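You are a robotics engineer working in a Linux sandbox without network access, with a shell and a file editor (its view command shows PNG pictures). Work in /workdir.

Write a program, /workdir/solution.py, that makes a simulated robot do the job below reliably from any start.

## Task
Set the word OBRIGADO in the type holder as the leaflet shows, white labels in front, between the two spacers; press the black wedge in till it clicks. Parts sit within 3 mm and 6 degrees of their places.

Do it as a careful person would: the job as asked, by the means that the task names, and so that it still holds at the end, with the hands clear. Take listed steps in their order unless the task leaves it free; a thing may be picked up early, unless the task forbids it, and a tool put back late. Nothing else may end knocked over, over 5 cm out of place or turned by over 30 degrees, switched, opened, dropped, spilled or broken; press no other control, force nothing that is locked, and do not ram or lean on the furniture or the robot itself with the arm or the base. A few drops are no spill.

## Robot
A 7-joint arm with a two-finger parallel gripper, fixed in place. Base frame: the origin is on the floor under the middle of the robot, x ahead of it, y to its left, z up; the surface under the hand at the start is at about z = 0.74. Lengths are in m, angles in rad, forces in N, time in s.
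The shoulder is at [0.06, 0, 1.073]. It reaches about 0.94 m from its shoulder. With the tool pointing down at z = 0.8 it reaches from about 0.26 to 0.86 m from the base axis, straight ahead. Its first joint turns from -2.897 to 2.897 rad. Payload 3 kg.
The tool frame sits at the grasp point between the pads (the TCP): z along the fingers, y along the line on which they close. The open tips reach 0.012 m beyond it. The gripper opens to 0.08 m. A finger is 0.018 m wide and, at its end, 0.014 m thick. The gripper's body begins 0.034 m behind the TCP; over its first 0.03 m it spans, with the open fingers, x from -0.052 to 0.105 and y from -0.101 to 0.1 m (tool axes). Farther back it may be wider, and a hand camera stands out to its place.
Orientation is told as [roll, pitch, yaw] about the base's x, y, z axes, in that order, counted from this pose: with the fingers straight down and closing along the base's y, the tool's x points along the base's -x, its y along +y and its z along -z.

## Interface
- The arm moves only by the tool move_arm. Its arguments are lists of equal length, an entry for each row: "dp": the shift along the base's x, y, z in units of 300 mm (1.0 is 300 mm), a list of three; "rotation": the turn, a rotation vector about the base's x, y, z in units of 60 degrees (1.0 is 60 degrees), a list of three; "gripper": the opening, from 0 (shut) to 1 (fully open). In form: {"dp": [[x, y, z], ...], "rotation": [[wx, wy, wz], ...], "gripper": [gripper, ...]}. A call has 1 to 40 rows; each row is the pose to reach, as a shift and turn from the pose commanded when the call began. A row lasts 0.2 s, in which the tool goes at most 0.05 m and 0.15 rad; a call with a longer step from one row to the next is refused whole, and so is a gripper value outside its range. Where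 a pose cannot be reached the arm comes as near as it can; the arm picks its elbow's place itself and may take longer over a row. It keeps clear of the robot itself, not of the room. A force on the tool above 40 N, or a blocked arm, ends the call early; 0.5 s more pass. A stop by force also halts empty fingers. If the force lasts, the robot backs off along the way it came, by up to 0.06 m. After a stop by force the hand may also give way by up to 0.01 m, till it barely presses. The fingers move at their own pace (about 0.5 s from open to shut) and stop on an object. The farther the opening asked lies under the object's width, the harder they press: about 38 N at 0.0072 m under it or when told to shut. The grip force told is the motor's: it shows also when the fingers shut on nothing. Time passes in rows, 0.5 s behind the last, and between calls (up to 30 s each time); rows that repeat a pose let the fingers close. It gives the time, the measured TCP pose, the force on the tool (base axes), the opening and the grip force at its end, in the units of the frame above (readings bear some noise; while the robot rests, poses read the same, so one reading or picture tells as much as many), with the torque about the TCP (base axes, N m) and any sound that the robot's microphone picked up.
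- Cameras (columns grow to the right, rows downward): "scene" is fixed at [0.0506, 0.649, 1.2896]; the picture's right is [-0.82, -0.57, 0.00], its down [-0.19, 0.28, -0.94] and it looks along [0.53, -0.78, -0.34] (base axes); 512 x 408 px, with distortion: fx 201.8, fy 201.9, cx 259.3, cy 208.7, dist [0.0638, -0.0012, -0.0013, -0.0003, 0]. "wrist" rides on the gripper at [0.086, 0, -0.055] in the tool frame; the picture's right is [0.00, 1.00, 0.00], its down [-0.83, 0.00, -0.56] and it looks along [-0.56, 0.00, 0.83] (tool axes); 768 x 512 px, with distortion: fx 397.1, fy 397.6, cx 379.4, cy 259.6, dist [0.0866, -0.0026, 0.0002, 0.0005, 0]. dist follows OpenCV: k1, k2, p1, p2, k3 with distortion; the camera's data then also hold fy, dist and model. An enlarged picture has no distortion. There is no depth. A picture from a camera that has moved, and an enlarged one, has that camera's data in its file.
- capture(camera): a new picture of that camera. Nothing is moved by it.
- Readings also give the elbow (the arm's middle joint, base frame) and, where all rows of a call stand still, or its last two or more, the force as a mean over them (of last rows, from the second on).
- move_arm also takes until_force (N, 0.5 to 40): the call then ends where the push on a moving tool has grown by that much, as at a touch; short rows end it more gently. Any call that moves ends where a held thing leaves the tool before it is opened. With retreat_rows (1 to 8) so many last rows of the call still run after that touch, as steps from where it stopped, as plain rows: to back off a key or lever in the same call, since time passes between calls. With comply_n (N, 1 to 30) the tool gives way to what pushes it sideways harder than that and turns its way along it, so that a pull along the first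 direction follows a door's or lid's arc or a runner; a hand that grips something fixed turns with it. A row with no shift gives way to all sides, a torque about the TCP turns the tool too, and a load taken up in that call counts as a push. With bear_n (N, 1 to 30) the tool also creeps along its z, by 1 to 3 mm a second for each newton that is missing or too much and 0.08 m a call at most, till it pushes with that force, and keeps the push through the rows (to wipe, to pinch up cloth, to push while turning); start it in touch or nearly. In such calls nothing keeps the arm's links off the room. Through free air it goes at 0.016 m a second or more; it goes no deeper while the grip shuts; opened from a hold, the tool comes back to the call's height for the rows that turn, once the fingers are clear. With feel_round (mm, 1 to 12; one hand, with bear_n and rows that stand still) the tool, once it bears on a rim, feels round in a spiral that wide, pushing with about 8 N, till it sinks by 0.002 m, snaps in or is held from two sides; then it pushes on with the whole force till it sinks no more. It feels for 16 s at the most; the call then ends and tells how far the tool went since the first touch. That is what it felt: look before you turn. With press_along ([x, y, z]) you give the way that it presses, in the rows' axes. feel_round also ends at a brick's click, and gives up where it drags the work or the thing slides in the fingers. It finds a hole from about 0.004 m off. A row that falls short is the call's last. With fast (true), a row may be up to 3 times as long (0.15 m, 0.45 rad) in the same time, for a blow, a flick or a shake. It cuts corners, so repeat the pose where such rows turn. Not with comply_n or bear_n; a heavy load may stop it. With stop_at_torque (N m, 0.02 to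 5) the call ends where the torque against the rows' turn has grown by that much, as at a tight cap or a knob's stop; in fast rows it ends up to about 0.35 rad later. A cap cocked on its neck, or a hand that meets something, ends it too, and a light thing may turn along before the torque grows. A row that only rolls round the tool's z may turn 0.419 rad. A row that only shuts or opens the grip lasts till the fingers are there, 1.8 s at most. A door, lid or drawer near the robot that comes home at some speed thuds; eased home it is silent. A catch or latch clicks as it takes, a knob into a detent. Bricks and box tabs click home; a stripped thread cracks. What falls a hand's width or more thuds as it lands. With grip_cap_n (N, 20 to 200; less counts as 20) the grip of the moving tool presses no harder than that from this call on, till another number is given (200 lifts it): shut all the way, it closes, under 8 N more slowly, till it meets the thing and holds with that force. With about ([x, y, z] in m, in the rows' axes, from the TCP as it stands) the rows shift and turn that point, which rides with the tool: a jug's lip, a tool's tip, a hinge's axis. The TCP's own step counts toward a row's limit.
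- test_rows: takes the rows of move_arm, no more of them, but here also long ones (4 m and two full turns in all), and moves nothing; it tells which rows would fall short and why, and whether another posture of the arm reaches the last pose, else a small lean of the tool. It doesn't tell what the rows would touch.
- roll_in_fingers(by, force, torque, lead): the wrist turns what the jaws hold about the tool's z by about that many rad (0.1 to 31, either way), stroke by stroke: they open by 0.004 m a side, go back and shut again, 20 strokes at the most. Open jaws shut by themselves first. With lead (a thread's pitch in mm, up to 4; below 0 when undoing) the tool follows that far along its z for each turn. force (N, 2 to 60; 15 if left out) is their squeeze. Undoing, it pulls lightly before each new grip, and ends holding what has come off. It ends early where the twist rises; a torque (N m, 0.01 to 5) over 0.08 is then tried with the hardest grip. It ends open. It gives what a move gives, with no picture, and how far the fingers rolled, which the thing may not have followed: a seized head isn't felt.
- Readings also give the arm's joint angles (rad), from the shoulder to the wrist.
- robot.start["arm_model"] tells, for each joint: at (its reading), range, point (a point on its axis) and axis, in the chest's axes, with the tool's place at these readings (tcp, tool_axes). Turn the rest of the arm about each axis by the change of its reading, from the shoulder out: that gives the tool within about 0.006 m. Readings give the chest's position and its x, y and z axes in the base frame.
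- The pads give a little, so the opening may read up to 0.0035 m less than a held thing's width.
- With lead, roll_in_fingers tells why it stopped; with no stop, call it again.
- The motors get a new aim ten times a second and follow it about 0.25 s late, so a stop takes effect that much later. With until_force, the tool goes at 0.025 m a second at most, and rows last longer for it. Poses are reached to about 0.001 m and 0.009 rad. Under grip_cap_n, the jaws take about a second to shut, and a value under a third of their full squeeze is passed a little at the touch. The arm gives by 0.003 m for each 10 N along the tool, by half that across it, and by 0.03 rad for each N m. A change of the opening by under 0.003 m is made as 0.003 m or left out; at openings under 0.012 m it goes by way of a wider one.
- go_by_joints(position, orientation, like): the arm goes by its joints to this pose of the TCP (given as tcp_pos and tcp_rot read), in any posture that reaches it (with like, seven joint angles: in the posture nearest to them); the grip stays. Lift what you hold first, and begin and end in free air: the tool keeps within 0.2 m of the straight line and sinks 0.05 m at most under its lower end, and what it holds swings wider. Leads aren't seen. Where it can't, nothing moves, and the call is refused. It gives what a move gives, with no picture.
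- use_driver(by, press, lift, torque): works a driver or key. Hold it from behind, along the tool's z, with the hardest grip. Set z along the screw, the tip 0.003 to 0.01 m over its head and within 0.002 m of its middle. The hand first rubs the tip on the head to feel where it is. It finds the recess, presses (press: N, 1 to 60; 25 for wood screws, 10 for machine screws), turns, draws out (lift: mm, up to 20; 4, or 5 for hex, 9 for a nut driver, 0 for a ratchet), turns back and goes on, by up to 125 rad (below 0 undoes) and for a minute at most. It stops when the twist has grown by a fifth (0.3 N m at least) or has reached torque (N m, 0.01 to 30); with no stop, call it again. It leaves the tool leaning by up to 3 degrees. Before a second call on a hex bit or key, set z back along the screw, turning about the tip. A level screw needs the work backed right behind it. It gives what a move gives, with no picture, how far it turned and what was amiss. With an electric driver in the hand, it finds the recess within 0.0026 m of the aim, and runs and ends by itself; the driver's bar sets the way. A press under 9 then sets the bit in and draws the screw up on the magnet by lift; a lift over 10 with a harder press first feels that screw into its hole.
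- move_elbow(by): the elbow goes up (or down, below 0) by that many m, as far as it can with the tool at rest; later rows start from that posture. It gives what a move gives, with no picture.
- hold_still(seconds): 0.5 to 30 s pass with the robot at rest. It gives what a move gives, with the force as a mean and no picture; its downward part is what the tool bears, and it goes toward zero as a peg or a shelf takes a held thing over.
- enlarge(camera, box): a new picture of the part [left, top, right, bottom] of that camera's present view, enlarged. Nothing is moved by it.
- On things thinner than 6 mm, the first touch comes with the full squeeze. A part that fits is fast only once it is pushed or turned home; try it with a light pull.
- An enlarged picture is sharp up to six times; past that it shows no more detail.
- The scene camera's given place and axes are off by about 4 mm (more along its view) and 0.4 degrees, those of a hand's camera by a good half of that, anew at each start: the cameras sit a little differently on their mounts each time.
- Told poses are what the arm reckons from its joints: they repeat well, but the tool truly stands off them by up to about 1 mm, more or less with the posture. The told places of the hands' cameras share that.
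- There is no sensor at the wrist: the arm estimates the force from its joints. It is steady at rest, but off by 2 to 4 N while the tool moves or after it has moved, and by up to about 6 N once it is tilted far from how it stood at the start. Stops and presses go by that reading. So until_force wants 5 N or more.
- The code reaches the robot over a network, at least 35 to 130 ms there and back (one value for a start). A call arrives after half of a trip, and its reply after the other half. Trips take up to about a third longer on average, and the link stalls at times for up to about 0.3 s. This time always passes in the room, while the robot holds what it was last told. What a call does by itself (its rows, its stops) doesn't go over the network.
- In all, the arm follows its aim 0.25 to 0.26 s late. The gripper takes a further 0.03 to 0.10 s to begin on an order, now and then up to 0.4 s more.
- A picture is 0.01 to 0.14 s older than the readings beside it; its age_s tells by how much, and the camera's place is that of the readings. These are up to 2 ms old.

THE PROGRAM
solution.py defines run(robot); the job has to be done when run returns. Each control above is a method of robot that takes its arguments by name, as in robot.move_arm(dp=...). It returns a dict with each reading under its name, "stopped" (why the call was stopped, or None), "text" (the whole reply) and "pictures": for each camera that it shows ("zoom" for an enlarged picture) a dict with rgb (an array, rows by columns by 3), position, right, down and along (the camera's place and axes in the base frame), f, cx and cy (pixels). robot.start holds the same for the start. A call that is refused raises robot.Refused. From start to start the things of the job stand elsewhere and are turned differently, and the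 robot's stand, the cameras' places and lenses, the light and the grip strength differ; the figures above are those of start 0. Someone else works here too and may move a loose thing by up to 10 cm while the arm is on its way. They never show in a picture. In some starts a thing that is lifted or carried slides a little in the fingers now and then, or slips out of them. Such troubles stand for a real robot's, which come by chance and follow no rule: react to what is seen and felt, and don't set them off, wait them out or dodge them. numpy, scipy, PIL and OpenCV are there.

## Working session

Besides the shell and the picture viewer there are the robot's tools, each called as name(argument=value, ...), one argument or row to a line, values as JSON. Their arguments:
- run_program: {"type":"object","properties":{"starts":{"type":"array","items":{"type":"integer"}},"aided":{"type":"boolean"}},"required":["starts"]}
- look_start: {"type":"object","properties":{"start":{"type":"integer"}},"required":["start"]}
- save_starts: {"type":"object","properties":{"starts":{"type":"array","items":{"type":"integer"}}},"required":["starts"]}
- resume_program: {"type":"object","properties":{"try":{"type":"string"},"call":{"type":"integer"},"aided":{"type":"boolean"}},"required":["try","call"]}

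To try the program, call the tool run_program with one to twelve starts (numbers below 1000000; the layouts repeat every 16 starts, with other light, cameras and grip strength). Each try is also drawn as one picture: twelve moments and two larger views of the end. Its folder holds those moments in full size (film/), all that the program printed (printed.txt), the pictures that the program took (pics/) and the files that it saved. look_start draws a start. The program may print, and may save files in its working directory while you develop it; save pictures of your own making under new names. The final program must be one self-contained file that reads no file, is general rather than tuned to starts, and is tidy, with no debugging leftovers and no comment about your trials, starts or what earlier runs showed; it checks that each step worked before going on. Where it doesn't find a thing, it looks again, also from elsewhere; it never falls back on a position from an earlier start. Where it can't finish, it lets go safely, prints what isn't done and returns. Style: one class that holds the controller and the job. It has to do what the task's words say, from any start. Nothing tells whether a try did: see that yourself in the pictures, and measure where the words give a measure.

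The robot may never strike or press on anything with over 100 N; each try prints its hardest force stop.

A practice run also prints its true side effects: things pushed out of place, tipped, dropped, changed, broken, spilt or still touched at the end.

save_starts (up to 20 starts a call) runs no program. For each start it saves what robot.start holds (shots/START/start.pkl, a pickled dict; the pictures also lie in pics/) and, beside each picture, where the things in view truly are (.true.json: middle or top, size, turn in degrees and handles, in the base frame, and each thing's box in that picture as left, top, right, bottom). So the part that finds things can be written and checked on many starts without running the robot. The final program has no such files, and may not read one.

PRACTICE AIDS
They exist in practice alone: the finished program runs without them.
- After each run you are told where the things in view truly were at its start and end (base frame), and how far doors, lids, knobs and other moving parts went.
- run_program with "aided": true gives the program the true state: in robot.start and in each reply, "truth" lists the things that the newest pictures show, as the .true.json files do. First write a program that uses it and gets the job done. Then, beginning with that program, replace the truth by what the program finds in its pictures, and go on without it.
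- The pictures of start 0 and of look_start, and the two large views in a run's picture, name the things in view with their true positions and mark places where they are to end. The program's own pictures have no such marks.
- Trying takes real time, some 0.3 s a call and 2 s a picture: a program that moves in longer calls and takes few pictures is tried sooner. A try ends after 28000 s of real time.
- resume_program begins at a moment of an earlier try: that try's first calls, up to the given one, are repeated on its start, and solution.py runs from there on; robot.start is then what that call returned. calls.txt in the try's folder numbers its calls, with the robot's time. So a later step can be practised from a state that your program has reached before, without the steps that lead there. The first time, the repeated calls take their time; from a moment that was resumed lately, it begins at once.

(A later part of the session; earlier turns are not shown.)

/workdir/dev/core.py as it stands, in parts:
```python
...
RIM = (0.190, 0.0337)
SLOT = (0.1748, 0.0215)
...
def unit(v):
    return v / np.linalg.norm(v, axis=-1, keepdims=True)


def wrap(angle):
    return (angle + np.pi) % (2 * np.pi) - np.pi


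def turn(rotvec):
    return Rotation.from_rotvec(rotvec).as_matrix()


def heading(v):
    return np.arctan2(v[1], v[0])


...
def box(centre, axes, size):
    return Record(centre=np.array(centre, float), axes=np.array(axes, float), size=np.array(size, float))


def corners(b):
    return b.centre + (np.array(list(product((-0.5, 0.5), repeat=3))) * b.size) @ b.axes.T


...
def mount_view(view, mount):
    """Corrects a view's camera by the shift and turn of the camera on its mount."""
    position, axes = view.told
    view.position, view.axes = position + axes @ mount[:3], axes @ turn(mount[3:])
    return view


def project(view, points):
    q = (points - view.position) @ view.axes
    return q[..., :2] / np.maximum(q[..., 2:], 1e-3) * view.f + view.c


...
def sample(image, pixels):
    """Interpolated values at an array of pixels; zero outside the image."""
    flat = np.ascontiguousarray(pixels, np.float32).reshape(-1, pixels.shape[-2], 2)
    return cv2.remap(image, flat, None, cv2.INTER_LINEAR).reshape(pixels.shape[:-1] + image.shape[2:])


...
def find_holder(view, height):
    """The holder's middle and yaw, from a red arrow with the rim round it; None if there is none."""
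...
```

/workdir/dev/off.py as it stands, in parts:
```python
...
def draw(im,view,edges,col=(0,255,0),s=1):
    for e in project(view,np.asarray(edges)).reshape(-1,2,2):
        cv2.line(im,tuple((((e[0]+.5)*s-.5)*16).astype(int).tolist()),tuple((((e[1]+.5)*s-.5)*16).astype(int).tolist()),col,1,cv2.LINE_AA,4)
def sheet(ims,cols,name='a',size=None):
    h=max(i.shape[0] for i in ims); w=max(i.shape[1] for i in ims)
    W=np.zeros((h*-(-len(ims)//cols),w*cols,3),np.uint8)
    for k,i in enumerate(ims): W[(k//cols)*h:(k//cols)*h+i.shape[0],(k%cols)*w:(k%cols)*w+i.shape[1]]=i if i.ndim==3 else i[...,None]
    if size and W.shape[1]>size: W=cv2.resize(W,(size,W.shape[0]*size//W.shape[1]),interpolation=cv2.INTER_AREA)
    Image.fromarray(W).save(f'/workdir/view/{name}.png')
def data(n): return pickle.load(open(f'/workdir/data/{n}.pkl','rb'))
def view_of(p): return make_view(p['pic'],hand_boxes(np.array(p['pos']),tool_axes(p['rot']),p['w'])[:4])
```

View /workdir/view/b.png

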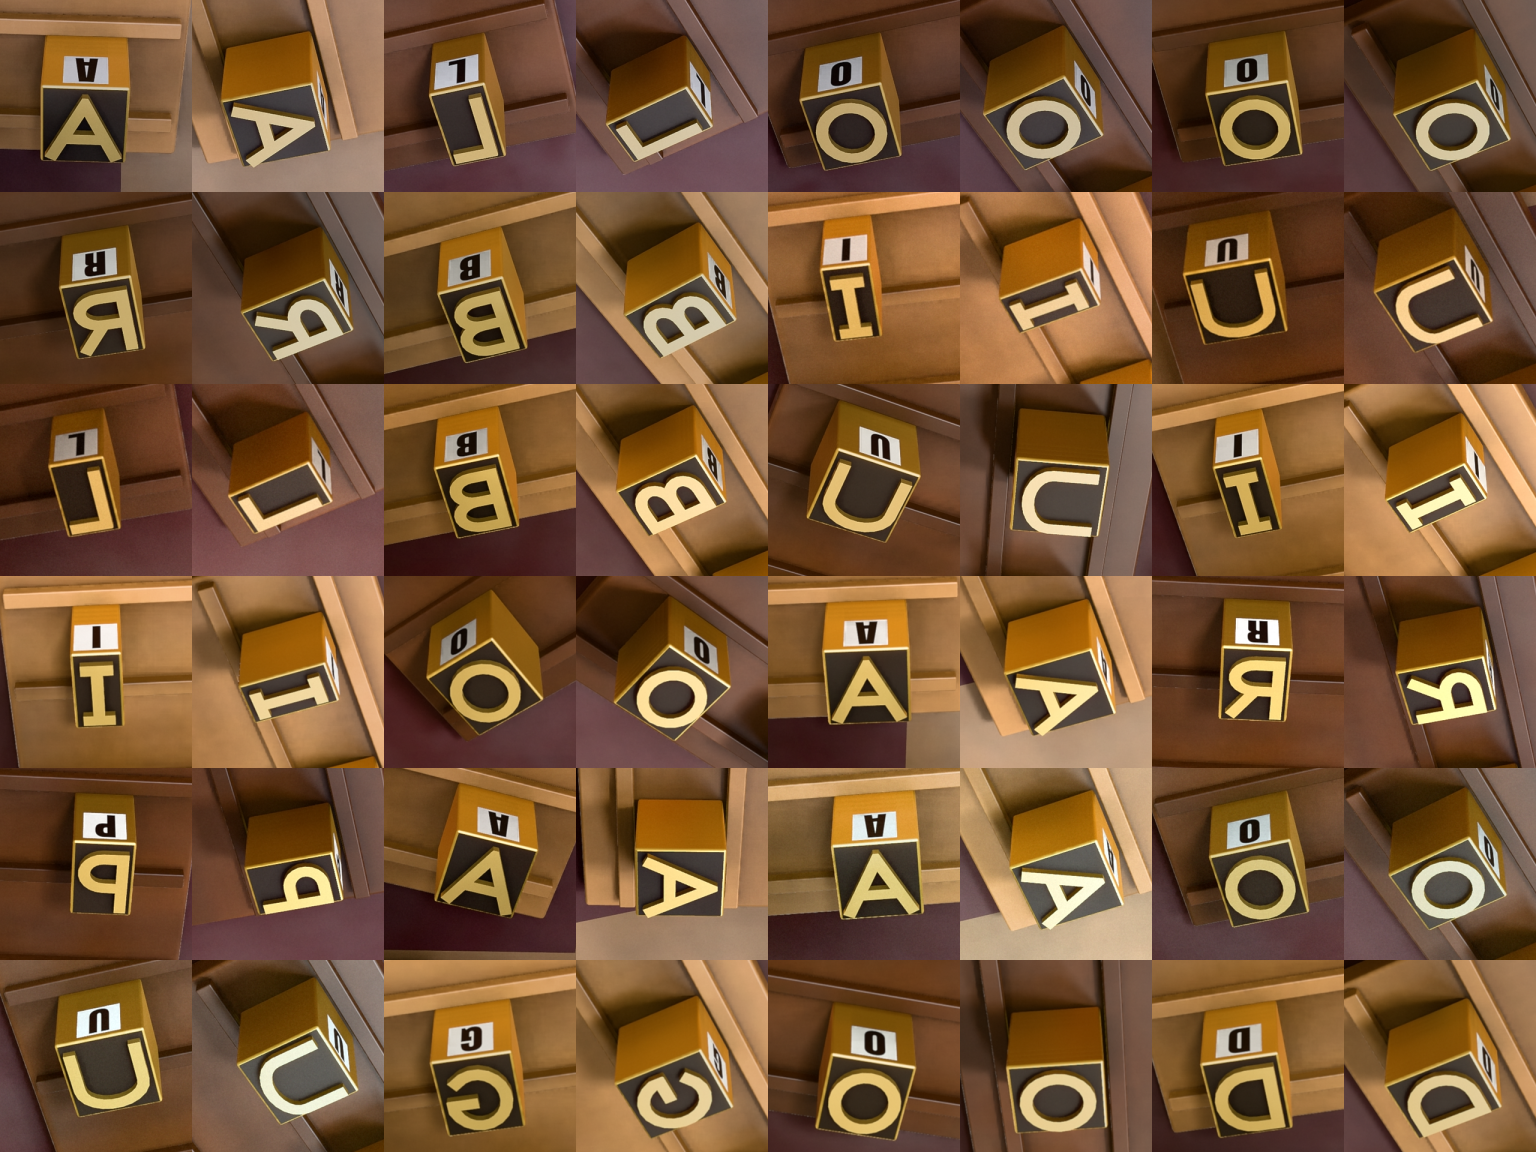

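```bash
cd /workdir
cat > /tmp/t1.py <<'E'
exec(open('/workdir/dev/off.py').read())
seen={}
for n in [11,0,7,9,12,15,3,5,6,8,13,1,2,14,4]:
    D=data(n)
    P=[p for p in D['pics'] if isinstance(p['tag'],dict)]
    for p in P[::2]:
        q=p['tag']
        if q['name'].startswith('letter') and q['name'] not in seen:
            v=mount_view(view_of(p),D['mount']); A=turn(np.radians(q['yaw'])*Z); c=np.array(q['centre']); c[2]=0.771
            g=(np.arange(360)-179.5)*0.00008
            pts=c+g[None,:,None]*A[:,0]+g[:,None,None]*A[:,1]
            im=(sample(v.rgb,project(v,pts))*255).astype(np.uint8)
            for k in range(-10,11,5):
                im[int(180+k*12.5),::4]=(0,255,0); im[::4,int(180+k*12.5)]=(0,255,0)
            seen[q['name']]=im; print(n,q['name'],q['size'])
sheet([seen[k] for k in sorted(seen)],4,'b')
print([q for q in D['things'] if not q['name'].startswith('letter')])
E
python /tmp/t1.py
```

```text
11 letter g type [0.017, 0.02, 0.023]
11 letter e type [0.013, 0.02, 0.023]
11 letter b type [0.015, 0.02, 0.023]
0 letter a type [0.019, 0.02, 0.023]
0 letter l type [0.012, 0.02, 0.023]
0 letter o type [0.018, 0.02, 0.023]
7 letter r type [0.015, 0.02, 0.023]
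9 letter u type [0.019, 0.02, 0.023]
15 letter d type [0.016, 0.02, 0.023]
15 letter p type [0.014, 0.02, 0.023]
5 letter i type [0.011, 0.02, 0.023]
[{'name': 'type spacer', 'centre': [0.561, 0.208, 0.749], 'size': [0.014, 0.02, 0.019], 'yaw': -124.0, 'tilt': 0, 'foot_top_z': [0.74, 0.759]}, {'name': 'type spacer', 'centre': [0.562, 0.129, 0.749], 'size': [0.014, 0.02, 0.019], 'yaw': -109.0, 'tilt': 0, 'foot_top_z': [0.74, 0.759]}, {'name': 'type wedge', 'centre': [0.541, -0.069, 0.748], 'size': [0.016, 0.02, 0.032], 'yaw': -109.0, 'tilt': 90, 'foot_top_z': [0.74, 0.756]}, {'name': 'light type rack', 'centre': [0.777, 0.182, 0.745], 'size': [0.144, 0.104, 0.011], 'yaw': -82.0, 'tilt': 0, 'foot_top_z': [0.74, 0.751]}, {'name': 'dark type rack', 'centre': [0.739, -0.194, 0.745], 'size': [0.144, 0.104, 0.011], 'yaw': -79.0, 'tilt': 0, 'foot_top_z': [0.74, 0.751]}, {'name': 'clear lock plate', 'centre': [0.643, 0.415, 0.748], 'size': [0.16, 0.12, 0.017], 'yaw': -90.0, 'tilt': 0, 'foot_top_z': [0.74, 0.757]}, {'name': 'spacer sleeve', 'centre': [0.759, 0.375, 0.76], 'size': [0.014, 0.014, 0.025], 'yaw': -90.0, 'tilt': 0, 'foot_top_z': [0.748, 0.773]}, {'name': 'spindle knob', 'centre': [0.819, 0.373, 0.782], 'size': [0.036, 0.036, 0.068], 'yaw': -90.0, 'tilt': 0, 'foot_top_z': [0.748, 0.816]}, {'name': 'type leaflet', 'centre': [0.976, -0.021, 0.873], 'size': [0.42, 0.193, 0.265], 'yaw': -90.0, 'tilt': 0, 'foot_top_z': [0.74, 1.005]}, {'name': 'lever key', 'centre': [0.821, 0.435, 0.784], 'size': [0.007, 0.032, 0.072], 'yaw': -90.0, 'tilt': 0, 'foot_top_z': [0.748, 0.82]}]
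```

View /workdir/view/b.png

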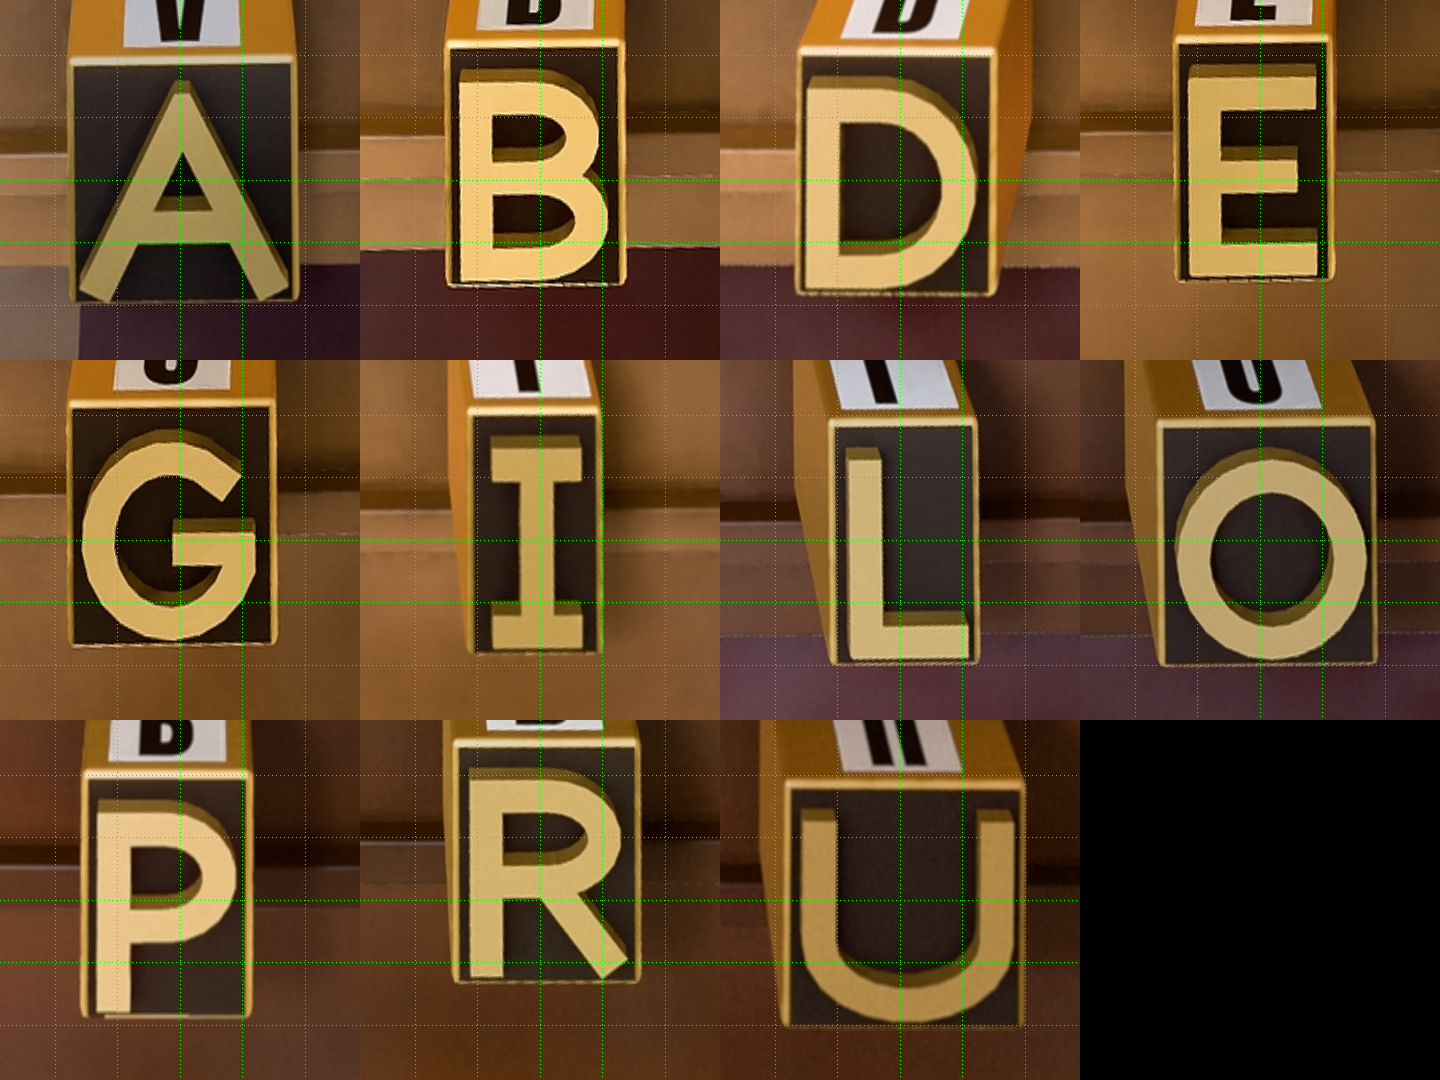

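```bash
cd /workdir && cat > dev/shapes.py <<'E'

# ---------------------------------------------------------------- shapes

def arc(x, y, rx, ry, start, end):
    angles = np.radians(np.linspace(start, end, 24))
    return list(zip(x + rx * np.cos(angles), y + ry * np.sin(angles)))


def stem(x):
    return [(x, -9), (x, 9)]


# For each letter: the width of its body, half the width of its glyph, and the glyph's strokes (mm).
FONT = {
    "A": (18.6, 8.4, [[(-7.6, 9), (0, -6.3), (7.6, 9)], [(-4, 2.9), (4, 2.9)]]),
    "B": (14.6, 5.9, [stem(-4.6), [(-7, -6.7)] + arc(1.0, -3.6, 3.1, 3.1, -90, 90) + [(-5, -0.5)],
                      arc(1.0, 3.1, 3.6, 3.6, -90, 90) + [(-7, 6.7)]]),
    "D": (16.1, 6.8, [stem(-5.5), [(-8, -6.7)] + arc(-0.5, 0, 6.0, 6.7, -90, 90) + [(-8, 6.7)]]),
    "E": (12.8, 5.1, [stem(-3.8), [(-6, -6.7), (6, -6.7)], [(-4, -0.3), (2.5, -0.3)], [(-6, 6.7), (6, 6.7)]]),
    "G": (16.8, 7.0, [arc(0, 0, 5.7, 6.7, 5, 310), [(1.4, 0.6), (6, 0.6)]]),
    "I": (11.0, 3.6, [stem(0), [(-5, -6.7), (5, -6.7)], [(-5, 6.7), (5, 6.7)]]),
    "L": (12.2, 4.8, [stem(-3.5), [(-6, 6.7), (6, 6.7)]]),
    "O": (17.8, 7.6, [arc(0, 0, 6.3, 6.7, 0, 360)]),
    "P": (13.8, 5.6, [stem(-4.3), [(-7, -6.7)] + arc(0.4, -2.8, 3.9, 3.9, -90, 90) + [(-4, 1.1)]]),
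    "R": (15.1, 6.0, [stem(-4.7), [(-7, -6.7)] + arc(1.2, -3.2, 3.5, 3.5, -90, 90) + [(-4, 0.3)], [(0.3, 0.8), (5.1, 6.8)]]),
    "U": (19.4, 8.5, [[(7.2, -9)] + arc(0, 1.5, 7.2, 5.2, 0, 180) + [(-7.2, -9)]]),
}


def draw_glyph(letter):
    """A letter's glyph on a square of 24 mm, at ten pixels to the mm."""
    _, half, strokes = FONT[letter]
    image = np.zeros((241, 241), np.uint8)
    cv2.polylines(image, [np.rint(10 * np.array(s) + 120).astype(np.int32) for s in strokes], False, 1, 25)
    steps = np.abs(np.arange(-120, 121)) / 10
    return image * (steps[:, None] <= 8) * (steps <= half)


def trace(loop, spacing):
    """Evenly spread points on a line through these corners, and the line's direction at each."""
    run = np.r_[0, np.cumsum(np.linalg.norm(np.diff(loop, axis=0), axis=1))]
    stations = np.linspace(0, run[-1], 2 * max(1, round(run[-1] / spacing)) + 1)[1::2]
    before, after = (np.stack([np.interp(stations + k * spacing, run, c) for c in np.transpose(loop)], -1) for k in (-0.25, 0.25))
    return (before + after) / 2, unit(after - before)


def make_shape(size, lines, spacing=0.0015):
    """An edge model from (corners, normal, normal) lines: each shows when one of its two faces does."""
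    traced = [trace(np.array(line[0], float), spacing) for line in lines]
    normals = np.concatenate([np.tile(line[1:], (len(points), 1, 1)) for line, (points, _) in zip(lines, traced)])
    points, tangents = (np.concatenate(c, dtype=np.float32) for c in zip(*traced))
    return Record(size=np.array(size), points=points, tangents=tangents, normals=normals.astype(np.float32), spacing=spacing)


def prism(profile, depth):
    """The edges of an (x, z) outline, given anticlockwise, that is drawn out along y."""
    ring = np.array([(x, 0, z) for x, z in profile])
    sides = unit(np.cross(Y, np.roll(ring, -1, axis=0) - ring))
    half = depth / 2 * Y
    lines = [([p - half, p + half], sides[k - 1], sides[k]) for k, p in enumerate(ring)]
    return lines + [([ring[k - 1] + s * half, p + s * half], sides[k - 1], s * Y) for k, p in enumerate(ring) for s in (-1, 1)]


def rectangle(width, low, high):
    return [(-width / 2, low), (width / 2, low), (width / 2, high), (-width / 2, high)]


def letter_shape(letter):
    width, top = FONT[letter][0] / 1000, LETTER_HEIGHT / 2
    lines = prism(rectangle(width, -top, top - RELIEF), DEPTH)
    for contour in cv2.findContours(draw_glyph(letter), cv2.RETR_LIST, cv2.CHAIN_APPROX_NONE)[0]:
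        lines.append(([(x, y, top) for x, y in (contour[:, 0] - 120) / 10000], Z, Z))
    label = [(x, -DEPTH / 2, z) for x, z in rectangle(*LABEL)]
    lines += [([label[k - 1], label[k]], -Y, -Y) for k in range(4)]
    return make_shape((width, DEPTH, LETTER_HEIGHT), lines)


DEPTH = 0.020
LETTER_HEIGHT = 0.023
RELIEF = 0.0015
LABEL = (0.0094, -0.0005, 0.009)
SHAPES = {letter: letter_shape(letter) for letter in FONT}
SHAPES["spacer"] = make_shape((0.014, DEPTH, 0.019), prism(rectangle(0.014, -0.0095, 0.0095), DEPTH))
SHAPES["wedge"] = make_shape((0.016, DEPTH, 0.032), prism(
    [(-0.005, -0.016), (0.005, -0.016), (0.008, -0.010), (0.008, 0.016), (-0.008, 0.016), (-0.008, -0.010)], DEPTH))
UPRIGHTS = Rotation.create_group("O").as_matrix().round()
RESTS = np.array([Rotation.align_vectors([Z], [up])[0].as_matrix() for up in (Z, -Z, X, -X, Y, -Y)])


def edge_view(view, target, span, grain):
    """The part of a view round a target, at grain (m) to the pixel, with maps of its edges' directions."""
    depth = (target - view.position) @ view.axes[:, 2]
    scale = min(1.5, depth / view.f[0] / grain)
    side = int(span / depth * view.f[0] * scale)
    shift = side / 2 - scale * project(view, target)
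    warp = np.c_[scale * np.eye(2), shift]
    tone = cv2.warpAffine(cv2.GaussianBlur(view.tone, (0, 0), max(0.7, 0.8 / scale)), warp, (side, side), flags=cv2.INTER_CUBIC)
    valid = cv2.erode(cv2.warpAffine(view.valid, warp, (side, side), flags=cv2.INTER_NEAREST), np.ones((5, 5))).astype(np.float32)
    gx, gy = (cv2.Sobel(tone, cv2.CV_32F, *d, ksize=3, scale=1 / 8) for d in ((1, 0), (0, 1)))
    tensor = np.dstack([(gy * gy - gx * gx).sum(-1), -2 * (gx * gy).sum(-1)])
    power = np.linalg.norm(tensor, axis=-1) + 1e-12
    thin = (power / cv2.dilate(power, np.ones((3, 3)))) ** 4
    noise = 0.002 + 3 * np.sqrt(np.median(power[valid > 0])) if valid.any() else 1
    field = tensor * (valid * thin / (power + noise ** 2))[..., None]
    fields = []
    for blur in (4.0, 2.2, 1.2):
        soft = cv2.GaussianBlur(field, (0, 0), blur) * blur * 1.6
        fields.append(np.dstack([soft / np.maximum(1, np.linalg.norm(soft, axis=-1))[..., None], valid]))
    return Record(position=view.position, axes=view.axes, f=view.f * scale, c=view.c * scale + shift, fields=fields, tone=tone, valid=valid)


def edge_scores(views, shape, centres, axes, level, stride=1):
    """For each pose, the length of the shape's edges that the views bear out, less what they deny; and the length in sight."""
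    points, tangents, normals = shape.points[::stride], shape.tangents[::stride], shape.normals[::stride]
    score, sight = 0, 1e-9
    for view in views:
        rotation = (axes.transpose(0, 2, 1) @ view.axes).astype(np.float32)
        origin = ((centres - view.position) @ view.axes).astype(np.float32)
        eye = -unit((rotation @ origin[..., None])[..., 0])
        facing = np.clip(np.maximum(eye @ normals[:, 0].T, eye @ normals[:, 1].T) / 0.3, 0, 1)
        (x, y, z), (tx, ty, tz) = (rotation.transpose(2, 0, 1) @ v.T for v in (points, tangents))
        z = z + origin[:, 2:]
        x, y = (x + origin[:, :1]) / z, (y + origin[:, 1:2]) / z
        dx, dy = tx - x * tz, ty - y * tz
        maps = [(c * f + middle).astype(np.float32) for c, f, middle in zip((x, y), view.f, view.c)]
        field = np.concatenate([cv2.remap(view.fields[level], *(m[k:k + 30000] for m in maps), cv2.INTER_LINEAR) for k in range(0, len(x), 30000)])
        length = np.hypot(dx, dy) + 1e-6
        weight = facing * length * field[..., 2]
        agreement = (field[..., 0] * (dx * dx - dy * dy) + field[..., 1] * 2 * dx * dy) / length ** 2
        score, sight = score + (weight * (agreement - 0.25)).sum(-1), sight + weight.sum(-1)
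    return score * shape.spacing * stride, sight * shape.spacing * stride


def refine(views, shape, centres, axes, spread, levels=(0, 0, 0, 1, 1, 1, 1, 2, 2, 2, 2, 2)):
    """Lets each pose climb to the best score near it; spread holds the first steps in shift and turn."""
    random = np.random.default_rng(0)
    for step, level in enumerate(levels):
        tries = random.normal(size=(24, 6)) * spread * 0.82 ** step
        tries = np.vstack([tries, -tries])
        scores = edge_scores(views, shape, (centres[:, None] + tries[:, :3]).reshape(-1, 3),
                             (turn(tries[:, 3:]) @ axes[:, None]).reshape(-1, 3, 3), level, 1 if level == 2 else 2)[0]
        best = tries[np.argsort(-scores.reshape(len(centres), -1))[:, :6]].mean(1)
        centres, axes = centres + best[:, :3], turn(best[:, 3:]) @ axes
    scores, sights = edge_scores(views, shape, centres, axes, 2)
    return [Record(centre=centres[k], axes=axes[k], size=shape.size, score=scores[k], quality=scores[k] / sights[k])
            for k in np.argsort(-scores)]


def fit_part(views, shape, near, floors, reach=0.008):
    """The likeliest poses of a part near a point, resting on any face at one of these heights; best first."""
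    steps = np.arange(-reach, reach + 1e-6, 0.002)
    shifts = np.array([(x, y, z) for x in steps for y in steps for z in floors])
    axes = (turn(np.radians(np.arange(0, 360, 10))[:, None] * Z)[:, None] @ RESTS).reshape(-1, 3, 3)
    centres = np.r_[near[:2], 0] + shifts + (np.abs(axes[:, 2]) @ shape.size / 2)[:, None, None] * Z
    scores = edge_scores(views, shape, centres.reshape(-1, 3), np.repeat(axes, len(shifts), 0), 0, 3)[0].reshape(len(axes), -1)
    chosen = np.argsort(-scores.max(1))[:12]
    spread = np.repeat([0.0008, 0.05], 3)
    best = refine(views, shape, centres[chosen, scores.argmax(1)[chosen]], axes[chosen], spread)[0]
    others = best.axes @ UPRIGHTS
    return refine(views, shape, np.tile(best.centre, (len(others), 1)), others, spread)
E
cat > /tmp/t1.py <<'E'
exec(open('/workdir/dev/off.py').read())
exec(open('/workdir/dev/shapes.py').read())
import time
def draw_shape(im,v,shape,fit,s=1):
    eye=unit(fit.axes.T@(v.position-fit.centre)); vis=(shape.normals@eye).max(1)>0
    P=fit.centre+shape.points[vis]@fit.axes.T; T=shape.tangents[vis]@fit.axes.T*0.0003
    draw(im,v,np.stack([P-T,P+T],1),s=s)
ims=[]
for n in [0,3,4]:
    D=data(n)
    P=[p for p in D['pics'] if isinstance(p['tag'],dict)]
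    for a,b in zip(P[::2],P[1::2]):
        q=a['tag']; nm=q['name'].split()[1]; nm=nm.upper() if len(nm)==1 else nm
        c=np.array(q['centre'])
        t=time.time()
        V=[edge_view(mount_view(view_of(p),D['mount']),c,0.07,0.00027) for p in (a,b)]
        F=fit_part(V,SHAPES[nm],c+[0.003,-0.002,0],(0.74,0.748))
        f=F[0]; 
        print(n,nm,(1000*(f.centre-c)).round(1),'yaw',round(np.degrees(wrap(heading(f.axes[:,1])-np.pi/2-np.radians(q['yaw']))),1),'up',f.axes[2].round(2),[round(1000*g.score) for g in F[:7]],round(f.quality,2),round(time.time()-t,1))
        for v in V:
            im=cv2.resize((v.tone**2*255).clip(0,255).astype(np.uint8),None,fx=1.5,fy=1.5); draw_shape(im,v,SHAPES[nm],f,1.5); ims.append(im[70:-70,70:-70])
sheet(ims,6,'b')
E
python /tmp/t1.py
```

```text
0 spacer [ 0.9 -0.5  0.7] yaw 179.4 up [ 0.02 -0.    1.  ] [39, 39, 39, 39, 33, 33, 33] 0.17 0.5
0 spacer [0.5 0.2 0.6] yaw -179.9 up [ 0.02  0.   -1.  ] [54, 54, 54, 54, 47, 47, 46] 0.26 0.3
0 wedge [ 1.1 -0.2  0.6] yaw -179.3 up [-1.    0.01  0.01] [49, 49, 20, 19, -8, -8, -16] 0.14 0.6
0 A [ 0.8 -0.3  0.2] yaw -0.9 up [0.   0.03 1.  ] [83, 50, 49, 39, 34, 31, 29] 0.2 0.4
0 L [ 0.9 -0.3  0.3] yaw -0.7 up [-0.01  0.    1.  ] [64, 41, 36, 27, 20, 20, 19] 0.17 0.5
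0 O [ 1.  -0.4  0.4] yaw -0.6 up [-0.01  0.    1.  ] [91, 84, 43, 40, 33, 20, 17] 0.19 0.8
3 spacer [0.4 2.1 0.8] yaw 160.9 up [ 0.01  1.   -0.02] [41, 41, 41, 41, 36, 36, 36] 0.18 0.4
3 spacer [0.3 1.6 1. ] yaw 179.0 up [-0.01 -0.    1.  ] [54, 54, 54, 54, 47, 47, 47] 0.26 0.5
3 wedge [-0.   2.1  1. ] yaw -0.5 up [ 1.   -0.01  0.02] [45, 45, 15, 13, -1, -2, -15] 0.14 0.7
3 D [-0.5  1.7  0.8] yaw -0.4 up [ 0.01 -0.03  1.  ] [94, 52, 48, 43, 39, 28, 25] 0.22 0.7
3 A [-0.6  2.8  0.7] yaw -0.7 up [0.01 0.01 1.  ] [78, 47, 45, 38, 33, 32, 29] 0.19 0.4
3 O [0.7 2.1 0.5] yaw -0.3 up [-0.   -0.03  1.  ] [75, 64, 32, 29, 25, 10, 5] 0.16 0.5
4 spacer [ 0.1 -0.9 -0.3] yaw -179.7 up [-0.01  0.01 -1.  ] [47, 47, 47, 47, 45, 45, 45] 0.2 0.3
4 spacer [-0.2 -1.5 -0.1] yaw 179.5 up [-0.01 -0.    1.  ] [58, 58, 58, 58, 56, 56, 56] 0.27 0.5
4 wedge [-1.2 -0.9  0. ] yaw -1.0 up [ 1.   -0.01 -0.03] [30, 29, 15, 15, -13, -13, -14] 0.09 0.5
4 I [-1.1 -1.5 -1. ] yaw -0.7 up [-0.01 -0.02  1.  ] [41, 35, 28, 23, 17, 12, 11] 0.12 0.4
4 U [-1.2 -0.9 -0.4] yaw -0.5 up [-0.01 -0.    1.  ] [71, 31, 30, 27, 23, 22, 18] 0.15 0.9
4 L [-0.4 -0.7 -1.1] yaw -0.4 up [-0.01 -0.01  1.  ] [70, 45, 40, 26, 23, 20, 19] 0.19 0.6
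```

View /workdir/view/b.png

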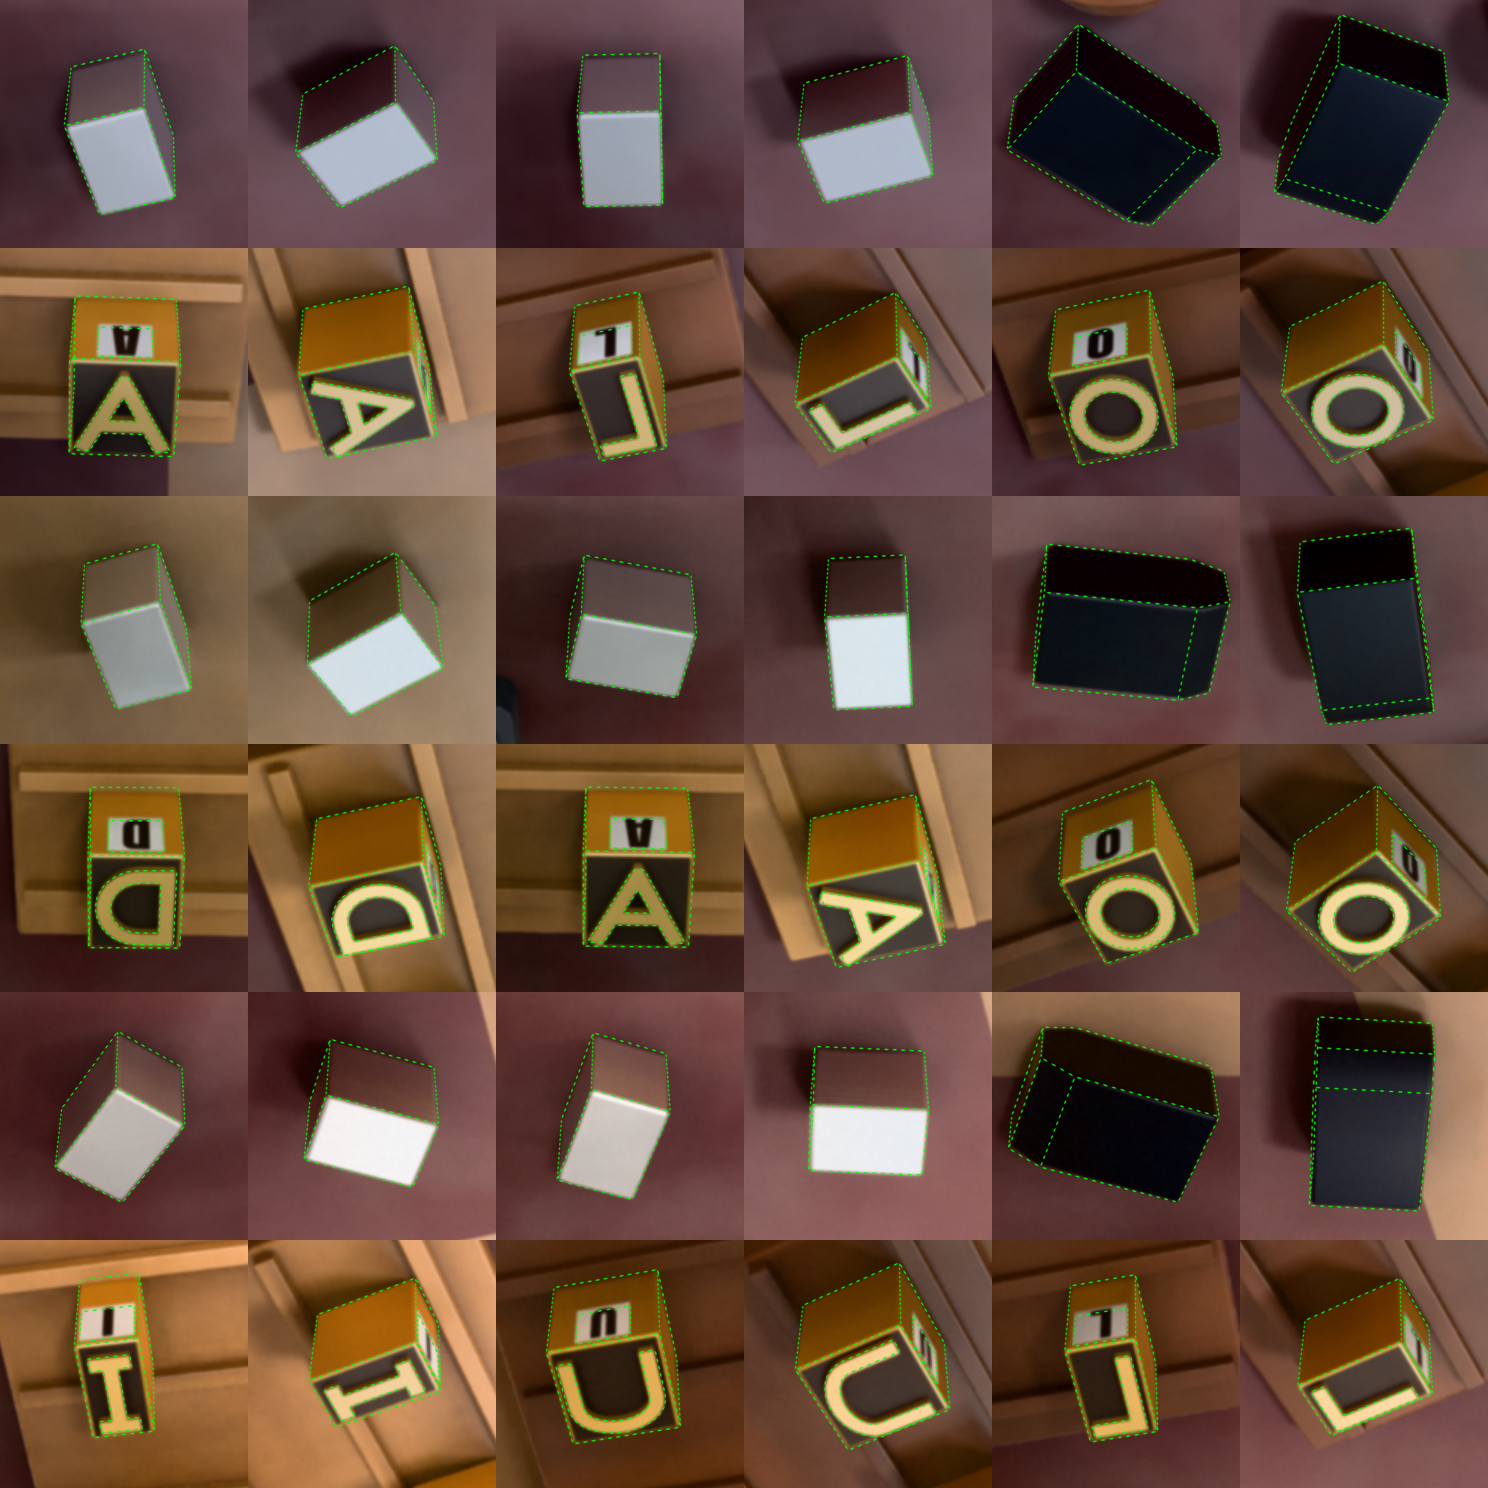

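```bash
cd /workdir && cat >> dev/off.py <<'E'
def draw_shape(im,v,shape,fit,s=1,col=(0,255,0)):
    eye=unit(fit.axes.T@(v.position-fit.centre)); vis=(shape.normals@eye).max(1)>0
    P=fit.centre+shape.points[vis]@fit.axes.T; T=shape.tangents[vis]@fit.axes.T*0.0003
    draw(im,v,np.stack([P-T,P+T],1),col,s=s)
def short(q):
    nm=q['name'].split()[1]; return nm.upper() if len(nm)==1 else nm
E
cat > /tmp/t1.py <<'E'
exec(open('/workdir/dev/off.py').read())
exec(open('/workdir/dev/shapes.py').read())
S=[]
for n in range(16):
    if n==10: continue
    D=data(n)
    P=[p for p in D['pics'] if isinstance(p['tag'],dict)]
    for a,b in zip(P[::2],P[1::2]):
        q=a['tag']; nm=short(q); c=np.array(q['centre'])
        V=[edge_view(mount_view(view_of(p),D['mount']),c,0.07,0.00027) for p in (a,b)]
        F=fit_part(V,SHAPES[nm],c,(0.74,0.748))
        f=F[0] if nm!='spacer' else [g for g in F if abs(g.axes[2,2])>.9][0]
        S.append((n,nm,V,f,q))
pickle.dump(S,open('/tmp/S.pkl','wb'))
E
python /tmp/t1.py; cat > /tmp/t2.py <<'E'
exec(open('/workdir/dev/off.py').read())
exec(open('/workdir/dev/shapes.py').read())
S=pickle.load(open('/tmp/S.pkl','rb'))
g=np.arange(-4,5)*0.00012
sh=np.array([(x,y,0) for x in g for y in g])
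def total(sel,mk):
    t=0;cache={}
    for n,nm,V,f,q in S:
        if not sel(nm): continue
        if nm not in cache: cache[nm]=mk(nm)
        for v in V:
            c=f.centre+sh@v.axes.T
            t+=edge_scores([v],cache[nm],c,np.tile(f.axes,(len(c),1,1)),2)[0].max()
    return t
def climb(p,sel,mk,step=0.0002):
    p=np.array(p,float); best=total(sel,lambda nm:mk(nm,p)); print(best)
    for st in (step*2,step,step/2):
      for rep in range(3):
        for k in range(len(p)):
            for s in (st,-st):
                r=p.copy(); r[k]+=s; t=total(sel,lambda nm:mk(nm,r))
                if t>best: best,p=t,r
    print(p*1000,best)
climb([.014,.02,.019],lambda n:n=='spacer',lambda nm,p:make_shape(p,prism(rectangle(p[0],-p[2]/2,p[2]/2),p[1]),0.001))
climb([.008,.02,.016,.005,.01,.016],lambda n:n=='wedge',lambda nm,p:make_shape(p,prism([(-p[3],-p[5]),(p[3],-p[5]),(p[0],-p[4]),(p[0],p[2]),(-p[0],p[2]),(-p[0],-p[4])],p[1]),0.001))
def ls(letter,p):
    width = FONT[letter][0] / 1000+p[0]
    lines = prism(rectangle(width, p[1], p[2]), p[3])
    for contour in cv2.findContours(draw_glyph(letter), cv2.RETR_LIST, cv2.CHAIN_APPROX_NONE)[0]:
        lines.append(([(x, y, p[4]) for x, y in (contour[:, 0] - 120) / 10000], Z, Z))
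    label = [(x, -DEPTH / 2, z) for x, z in rectangle(*p[5:8])]
    lines += [([label[k - 1], label[k]], -Y, -Y) for k in range(4)]
    return make_shape((width, DEPTH, LETTER_HEIGHT), lines,0.001)
climb([0,-.0115,.01,.02,.0115,.0094,-.0005,.009],lambda n:len(n)==1,ls)
E
time python /tmp/t2.py
```

```text
1.49301
[13.8 19.6 18.3] 1.8385645
0.64742357
[ 7.8 19.6 15.7  4.8 10.2 16. ] 0.94289654
3.5048363
[ -0.2 -11.3   9.6  19.5  11.5   9.6  -1.9   9.6] 4.3607707
real	0m29.902s
user	0m19.627s
sys	0m8.085s
```

```bash
cd /workdir && python - <<'E'
s=open('dev/shapes.py').read()
s=s.replace('''    lines = prism(rectangle(width, -top, top - RELIEF), DEPTH)
''','''    lines = prism(rectangle(width - BEVEL, BEVEL - top, top - RELIEF), DEPTH - 2 * BEVEL)
''')
s=s.replace('''RELIEF = 0.0015
LABEL = (0.0094, -0.0005, 0.009)
''','''RELIEF = 0.0019
BEVEL = 0.0002
LABEL = (0.0096, -0.0019, 0.0085)
''')
s=s.replace('''make_shape((0.014, DEPTH, 0.019), prism(rectangle(0.014, -0.0095, 0.0095), DEPTH))''','''make_shape((0.014, DEPTH, 0.0186), prism(rectangle(0.0138, -0.00915, 0.00915), DEPTH - 2 * BEVEL))''')
s=s.replace('''[(-0.005, -0.016), (0.005, -0.016), (0.008, -0.010), (0.008, 0.016), (-0.008, 0.016), (-0.008, -0.010)], DEPTH))''','''np.array([(-4.8, -16), (4.8, -16), (7.8, -10.2), (7.8, 15.7), (-7.8, 15.7), (-7.8, -10.2)]) / 1000, DEPTH - 2 * BEVEL))
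SHAPES["rim"] = make_shape((*RIM, 0), [([(x, y, 0) for x, y in (outline[k - 1], outline[k])], Z, Z)
                                       for outline in (rectangle(w, -d / 2, d / 2) for w, d in (RIM, SLOT)) for k in range(4)], 0.002)''')
open('dev/shapes.py','w').write(s)
E
cat > /tmp/t1.py <<'E'
exec(open('/workdir/dev/off.py').read())
exec(open('/workdir/dev/shapes.py').read())
import time
RIMS=SHAPES['rim']
def fit_rim(view,centre,axes):
    ev=edge_view(view,centre,0.26,0.0005)
    shifts=np.array([(x,y,0) for x in np.arange(-12,12.1,1.5) for y in np.arange(-12,12.1,1.5)])/1000
    sc=edge_scores([ev],RIMS,centre+shifts,np.tile(axes,(len(shifts),1,1)),0,2)[0]
    k=np.argsort(-sc)[:8]
    f=refine([ev],RIMS,centre+shifts[k],np.tile(axes,(8,1,1)),np.array([.001,.001,.002,.01,.01,.01]))[0]
    return refine([ev],RIMS,f.centre[None],f.axes[None],np.array([.0003,.0003,.0006,.01,.004,.002]),(2,)*10)[0],ev
out={}
for n in range(16):
    D=data(n)
    V=[view_of(p) for p in D['pics'] if p['tag'] in('holder','survey')]
    c,y=find_holder(V[0],0.772)
    state=np.r_[np.zeros(6),c,y]; obs=[]; ql=[]
    for v in V:
        mount_view(v,state[:6])
        A=turn(state[9]*Z)
        px=project(v,state[6:9]+RIMS.points@A.T)
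        if sample(v.valid,px[None]).mean()<0.7: continue
        f,ev=fit_rim(v,state[6:9],A); ql.append(round(float(f.quality),2))
        pts=corners(box([0,0,0],np.eye(3),[.18,.03,0]))[::2]
        obs.append((v,project(v,f.centre+pts@f.axes.T)))
        def cost(s):
            P=s[6:9]+pts@turn(s[9]*Z).T
            return np.r_[np.concatenate([(project(mount_view(v,s[:6]),P)-m).ravel() for v,m in obs])/0.5, s[:6]/np.repeat([0.003,0.005],3),(s[8]-0.772)/0.02]
        state=least_squares(cost,state,loss='soft_l1',x_scale=1e-3).x
    r=cost(state)[:-7]*0.5
    tr=np.array([0.593+0.05*round((state[6]-.593)/.05),0.05*round(state[7]/.05),0.772]) if n!=13 else np.array([.25,-.543,.772])
    print(n,state[:6]*1000,'new',((state[6:9]-tr)*1000).round(1),round(np.degrees(wrap(state[9]*4))/4,2),'old',((D['centre']-tr)*1000).round(1),round(np.degrees(wrap(D['yaw']*4))/4,2),'rms',r.std().round(2),len(obs),min(ql),max(ql))
    out[n]=state
pickle.dump(out,open('/tmp/cal.pkl','wb'))
E
time python /tmp/t1.py
```

```text
0 [2.9045 0.5159 2.6747 0.1865 0.3455 1.5415] new [ 1.1 -0.1  0.8] -0.25 old [ 0.6 -0.3  0.1] -0.24 rms 2.28 8 0.17 0.39
1 [ 0.9435  2.6195 -0.7113  1.3593  1.7161  4.2596] new [-0.6 -0.3 -0.5] -0.04 old [-0.9 -0.4 -0.7] -0.47 rms 3.5 9 0.2 0.42
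2 [-1.8397  2.4694  0.3385 14.5069  5.332  31.4702] new [ 0.2 -0.9 -1.3] -1.56 old [-1.1 -1.2 -0.7] 0.57 rms 3.35 10 0.19 0.42
3 [-0.3109  0.3535 -4.6234  2.3254  0.6944 -1.7329] new [0.8 1.9 0.1] 0.2 old [0.3 1.8 0.1] -0.3 rms 3.23 9 0.18 0.4
4 [ 2.2188  0.7463 -0.8847 -0.8511  2.3481 -3.0824] new [-0.7 -1.4 -1.4] -0.02 old [-0.7 -1.5 -0.9] -0.54 rms 2.6 9 0.26 0.35
5 [ 0.7594  3.0885 -7.4336 -1.8119  2.2941 -2.3369] new [0.4 0.7 0.4] -0.0 old [-0.2  0.4  0.1] -0.29 rms 3.34 9 0.21 0.41
6 [ 1.0985  1.5091 -0.2519 -3.3822 -0.0704  5.3848] new [ 1.  -0.6 -0.1] -0.01 old [ 0.6 -0.9 -0.7] -0.01 rms 2.26 8 0.16 0.44
7 [ 2.7795  1.4297  1.7699 -0.6404 -2.8735  1.8166] new [-0.9 -1.2 -0.3] -0.09 old [-1.2 -1.3 -0.7] 0.15 rms 2.37 8 0.19 0.38
8 [ 1.5852  2.7479  2.7234 10.2949  3.5253 -3.0078] new [-0.1  2.7 -5.3] 0.2 old [ 0.1  1.3 -1.2] -0.31 rms 4.13 9 0.14 0.42
9 [ 0.0007  1.4965  2.463  -3.5163  1.0499 -2.2242] new [ 0.1 -0.6  0.5] 0.13 old [ 0.1 -0.7  0.9] -0.0 rms 0.29 8 0.21 0.42
10 [-0.6393  1.3815 -4.9137 -5.0136  2.0335  2.3967] new [-0.3  1.5 -0.8] 0.14 old [-0.4  5.3 -0.9] 1.22 rms 3.25 9 0.19 0.44
11 [ 0.2289 -0.8548 -1.1972  2.8217  2.4281 -4.4032] new [ 0.1  0.6 -0.3] -0.02 old [-0.3  0.5 -0.3] -0.18 rms 3.32 9 0.15 0.41
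12 [-1.1204  1.0685  1.1899 -5.0138 -0.7153  4.3698] new [0.5 0.7 0.2] -0.06 old [0.5 0.7 0. ] -0.27 rms 0.34 8 0.26 0.41
13 [-0.501   2.1593 -3.4732  4.6262  1.2295 -1.0127] new [ 1.4 -0.3 -0.8] 0.18 old [ 1.2  0.2 -0.7] -0.41 rms 3.15 9 0.22 0.43
14 [ 0.2398 -3.4507  7.1275 -2.7466 -0.2449  0.0988] new [-0.1 -1.1 -0.1] 0.12 old [-0.1 -1.1 -0.1] 0.28 rms 0.35 8 0.27 0.43
15 [-1.4727 -0.048   3.2253 -1.4504  2.9136  2.2249] new [0.1 0.8 0.5] 0.09 old [-0.3  0.5  0.3] 0.07 rms 2.19 8 0.21 0.41
real	0m21.362s
user	0m19.785s
sys	0m1.288s
```

```bash
cd /workdir && python - <<'E'
s=open('/tmp/t1.py').read()
s=s.replace("    out[n]=state","    print('    ',np.abs(r).reshape(-1,8).max(1).round(1),ql)\n    out[n]=state").replace("for n in range(16):","for n in range(6):")
open('/tmp/t2.py','w').write(s)
E
python /tmp/t2.py
```

```text
0 [2.9045 0.5159 2.6747 0.1865 0.3455 1.5415] new [ 1.1 -0.1  0.8] -0.25 old [ 0.6 -0.3  0.1] -0.24 rms 2.28 8 0.17 0.39
     [0.5 0.3 1.4 1.3 1.6 1.3 8.8 0.4] [0.27, 0.39, 0.39, 0.26, 0.35, 0.38, 0.17, 0.38]
1 [ 0.9435  2.6195 -0.7113  1.3593  1.7161  4.2596] new [-0.6 -0.3 -0.5] -0.04 old [-0.9 -0.4 -0.7] -0.47 rms 3.5 9 0.2 0.42
     [ 0.8  0.9  0.9  0.9  1.1  1.2  9.3  0.9 11.8] [0.28, 0.38, 0.42, 0.28, 0.34, 0.39, 0.2, 0.4, 0.34]
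2 [-1.8397  2.4694  0.3385 14.5069  5.332  31.4702] new [ 0.2 -0.9 -1.3] -1.56 old [-1.1 -1.2 -0.7] 0.57 rms 3.35 10 0.19 0.42
     [5.1 3.7 2.6 1.4 7.1 4.4 7.7 2.9 9.2 5.4] [0.27, 0.39, 0.38, 0.27, 0.35, 0.41, 0.19, 0.42, 0.3, 0.27]
3 [-0.3109  0.3535 -4.6234  2.3254  0.6944 -1.7329] new [0.8 1.9 0.1] 0.2 old [0.3 1.8 0.1] -0.3 rms 3.23 9 0.18 0.4
     [ 0.8  0.7  0.8  0.7  1.2  0.8  8.9  0.7 10.8] [0.28, 0.34, 0.4, 0.27, 0.32, 0.38, 0.18, 0.34, 0.26]
4 [ 2.2188  0.7463 -0.8847 -0.8511  2.3481 -3.0824] new [-0.7 -1.4 -1.4] -0.02 old [-0.7 -1.5 -0.9] -0.54 rms 2.6 9 0.26 0.35
     [ 0.7  1.1  0.8  0.8  0.7  0.3  0.3  0.8 11.7] [0.27, 0.31, 0.32, 0.26, 0.31, 0.35, 0.32, 0.35, 0.27]
5 [ 0.7594  3.0885 -7.4336 -1.8119  2.2941 -2.3369] new [0.4 0.7 0.4] -0.0 old [-0.2  0.4  0.1] -0.29 rms 3.34 9 0.21 0.41
     [ 2.7  0.8  0.5  0.7  1.2  1.8  8.5  0.6 11.9] [0.28, 0.41, 0.41, 0.28, 0.37, 0.37, 0.21, 0.39, 0.34]
```

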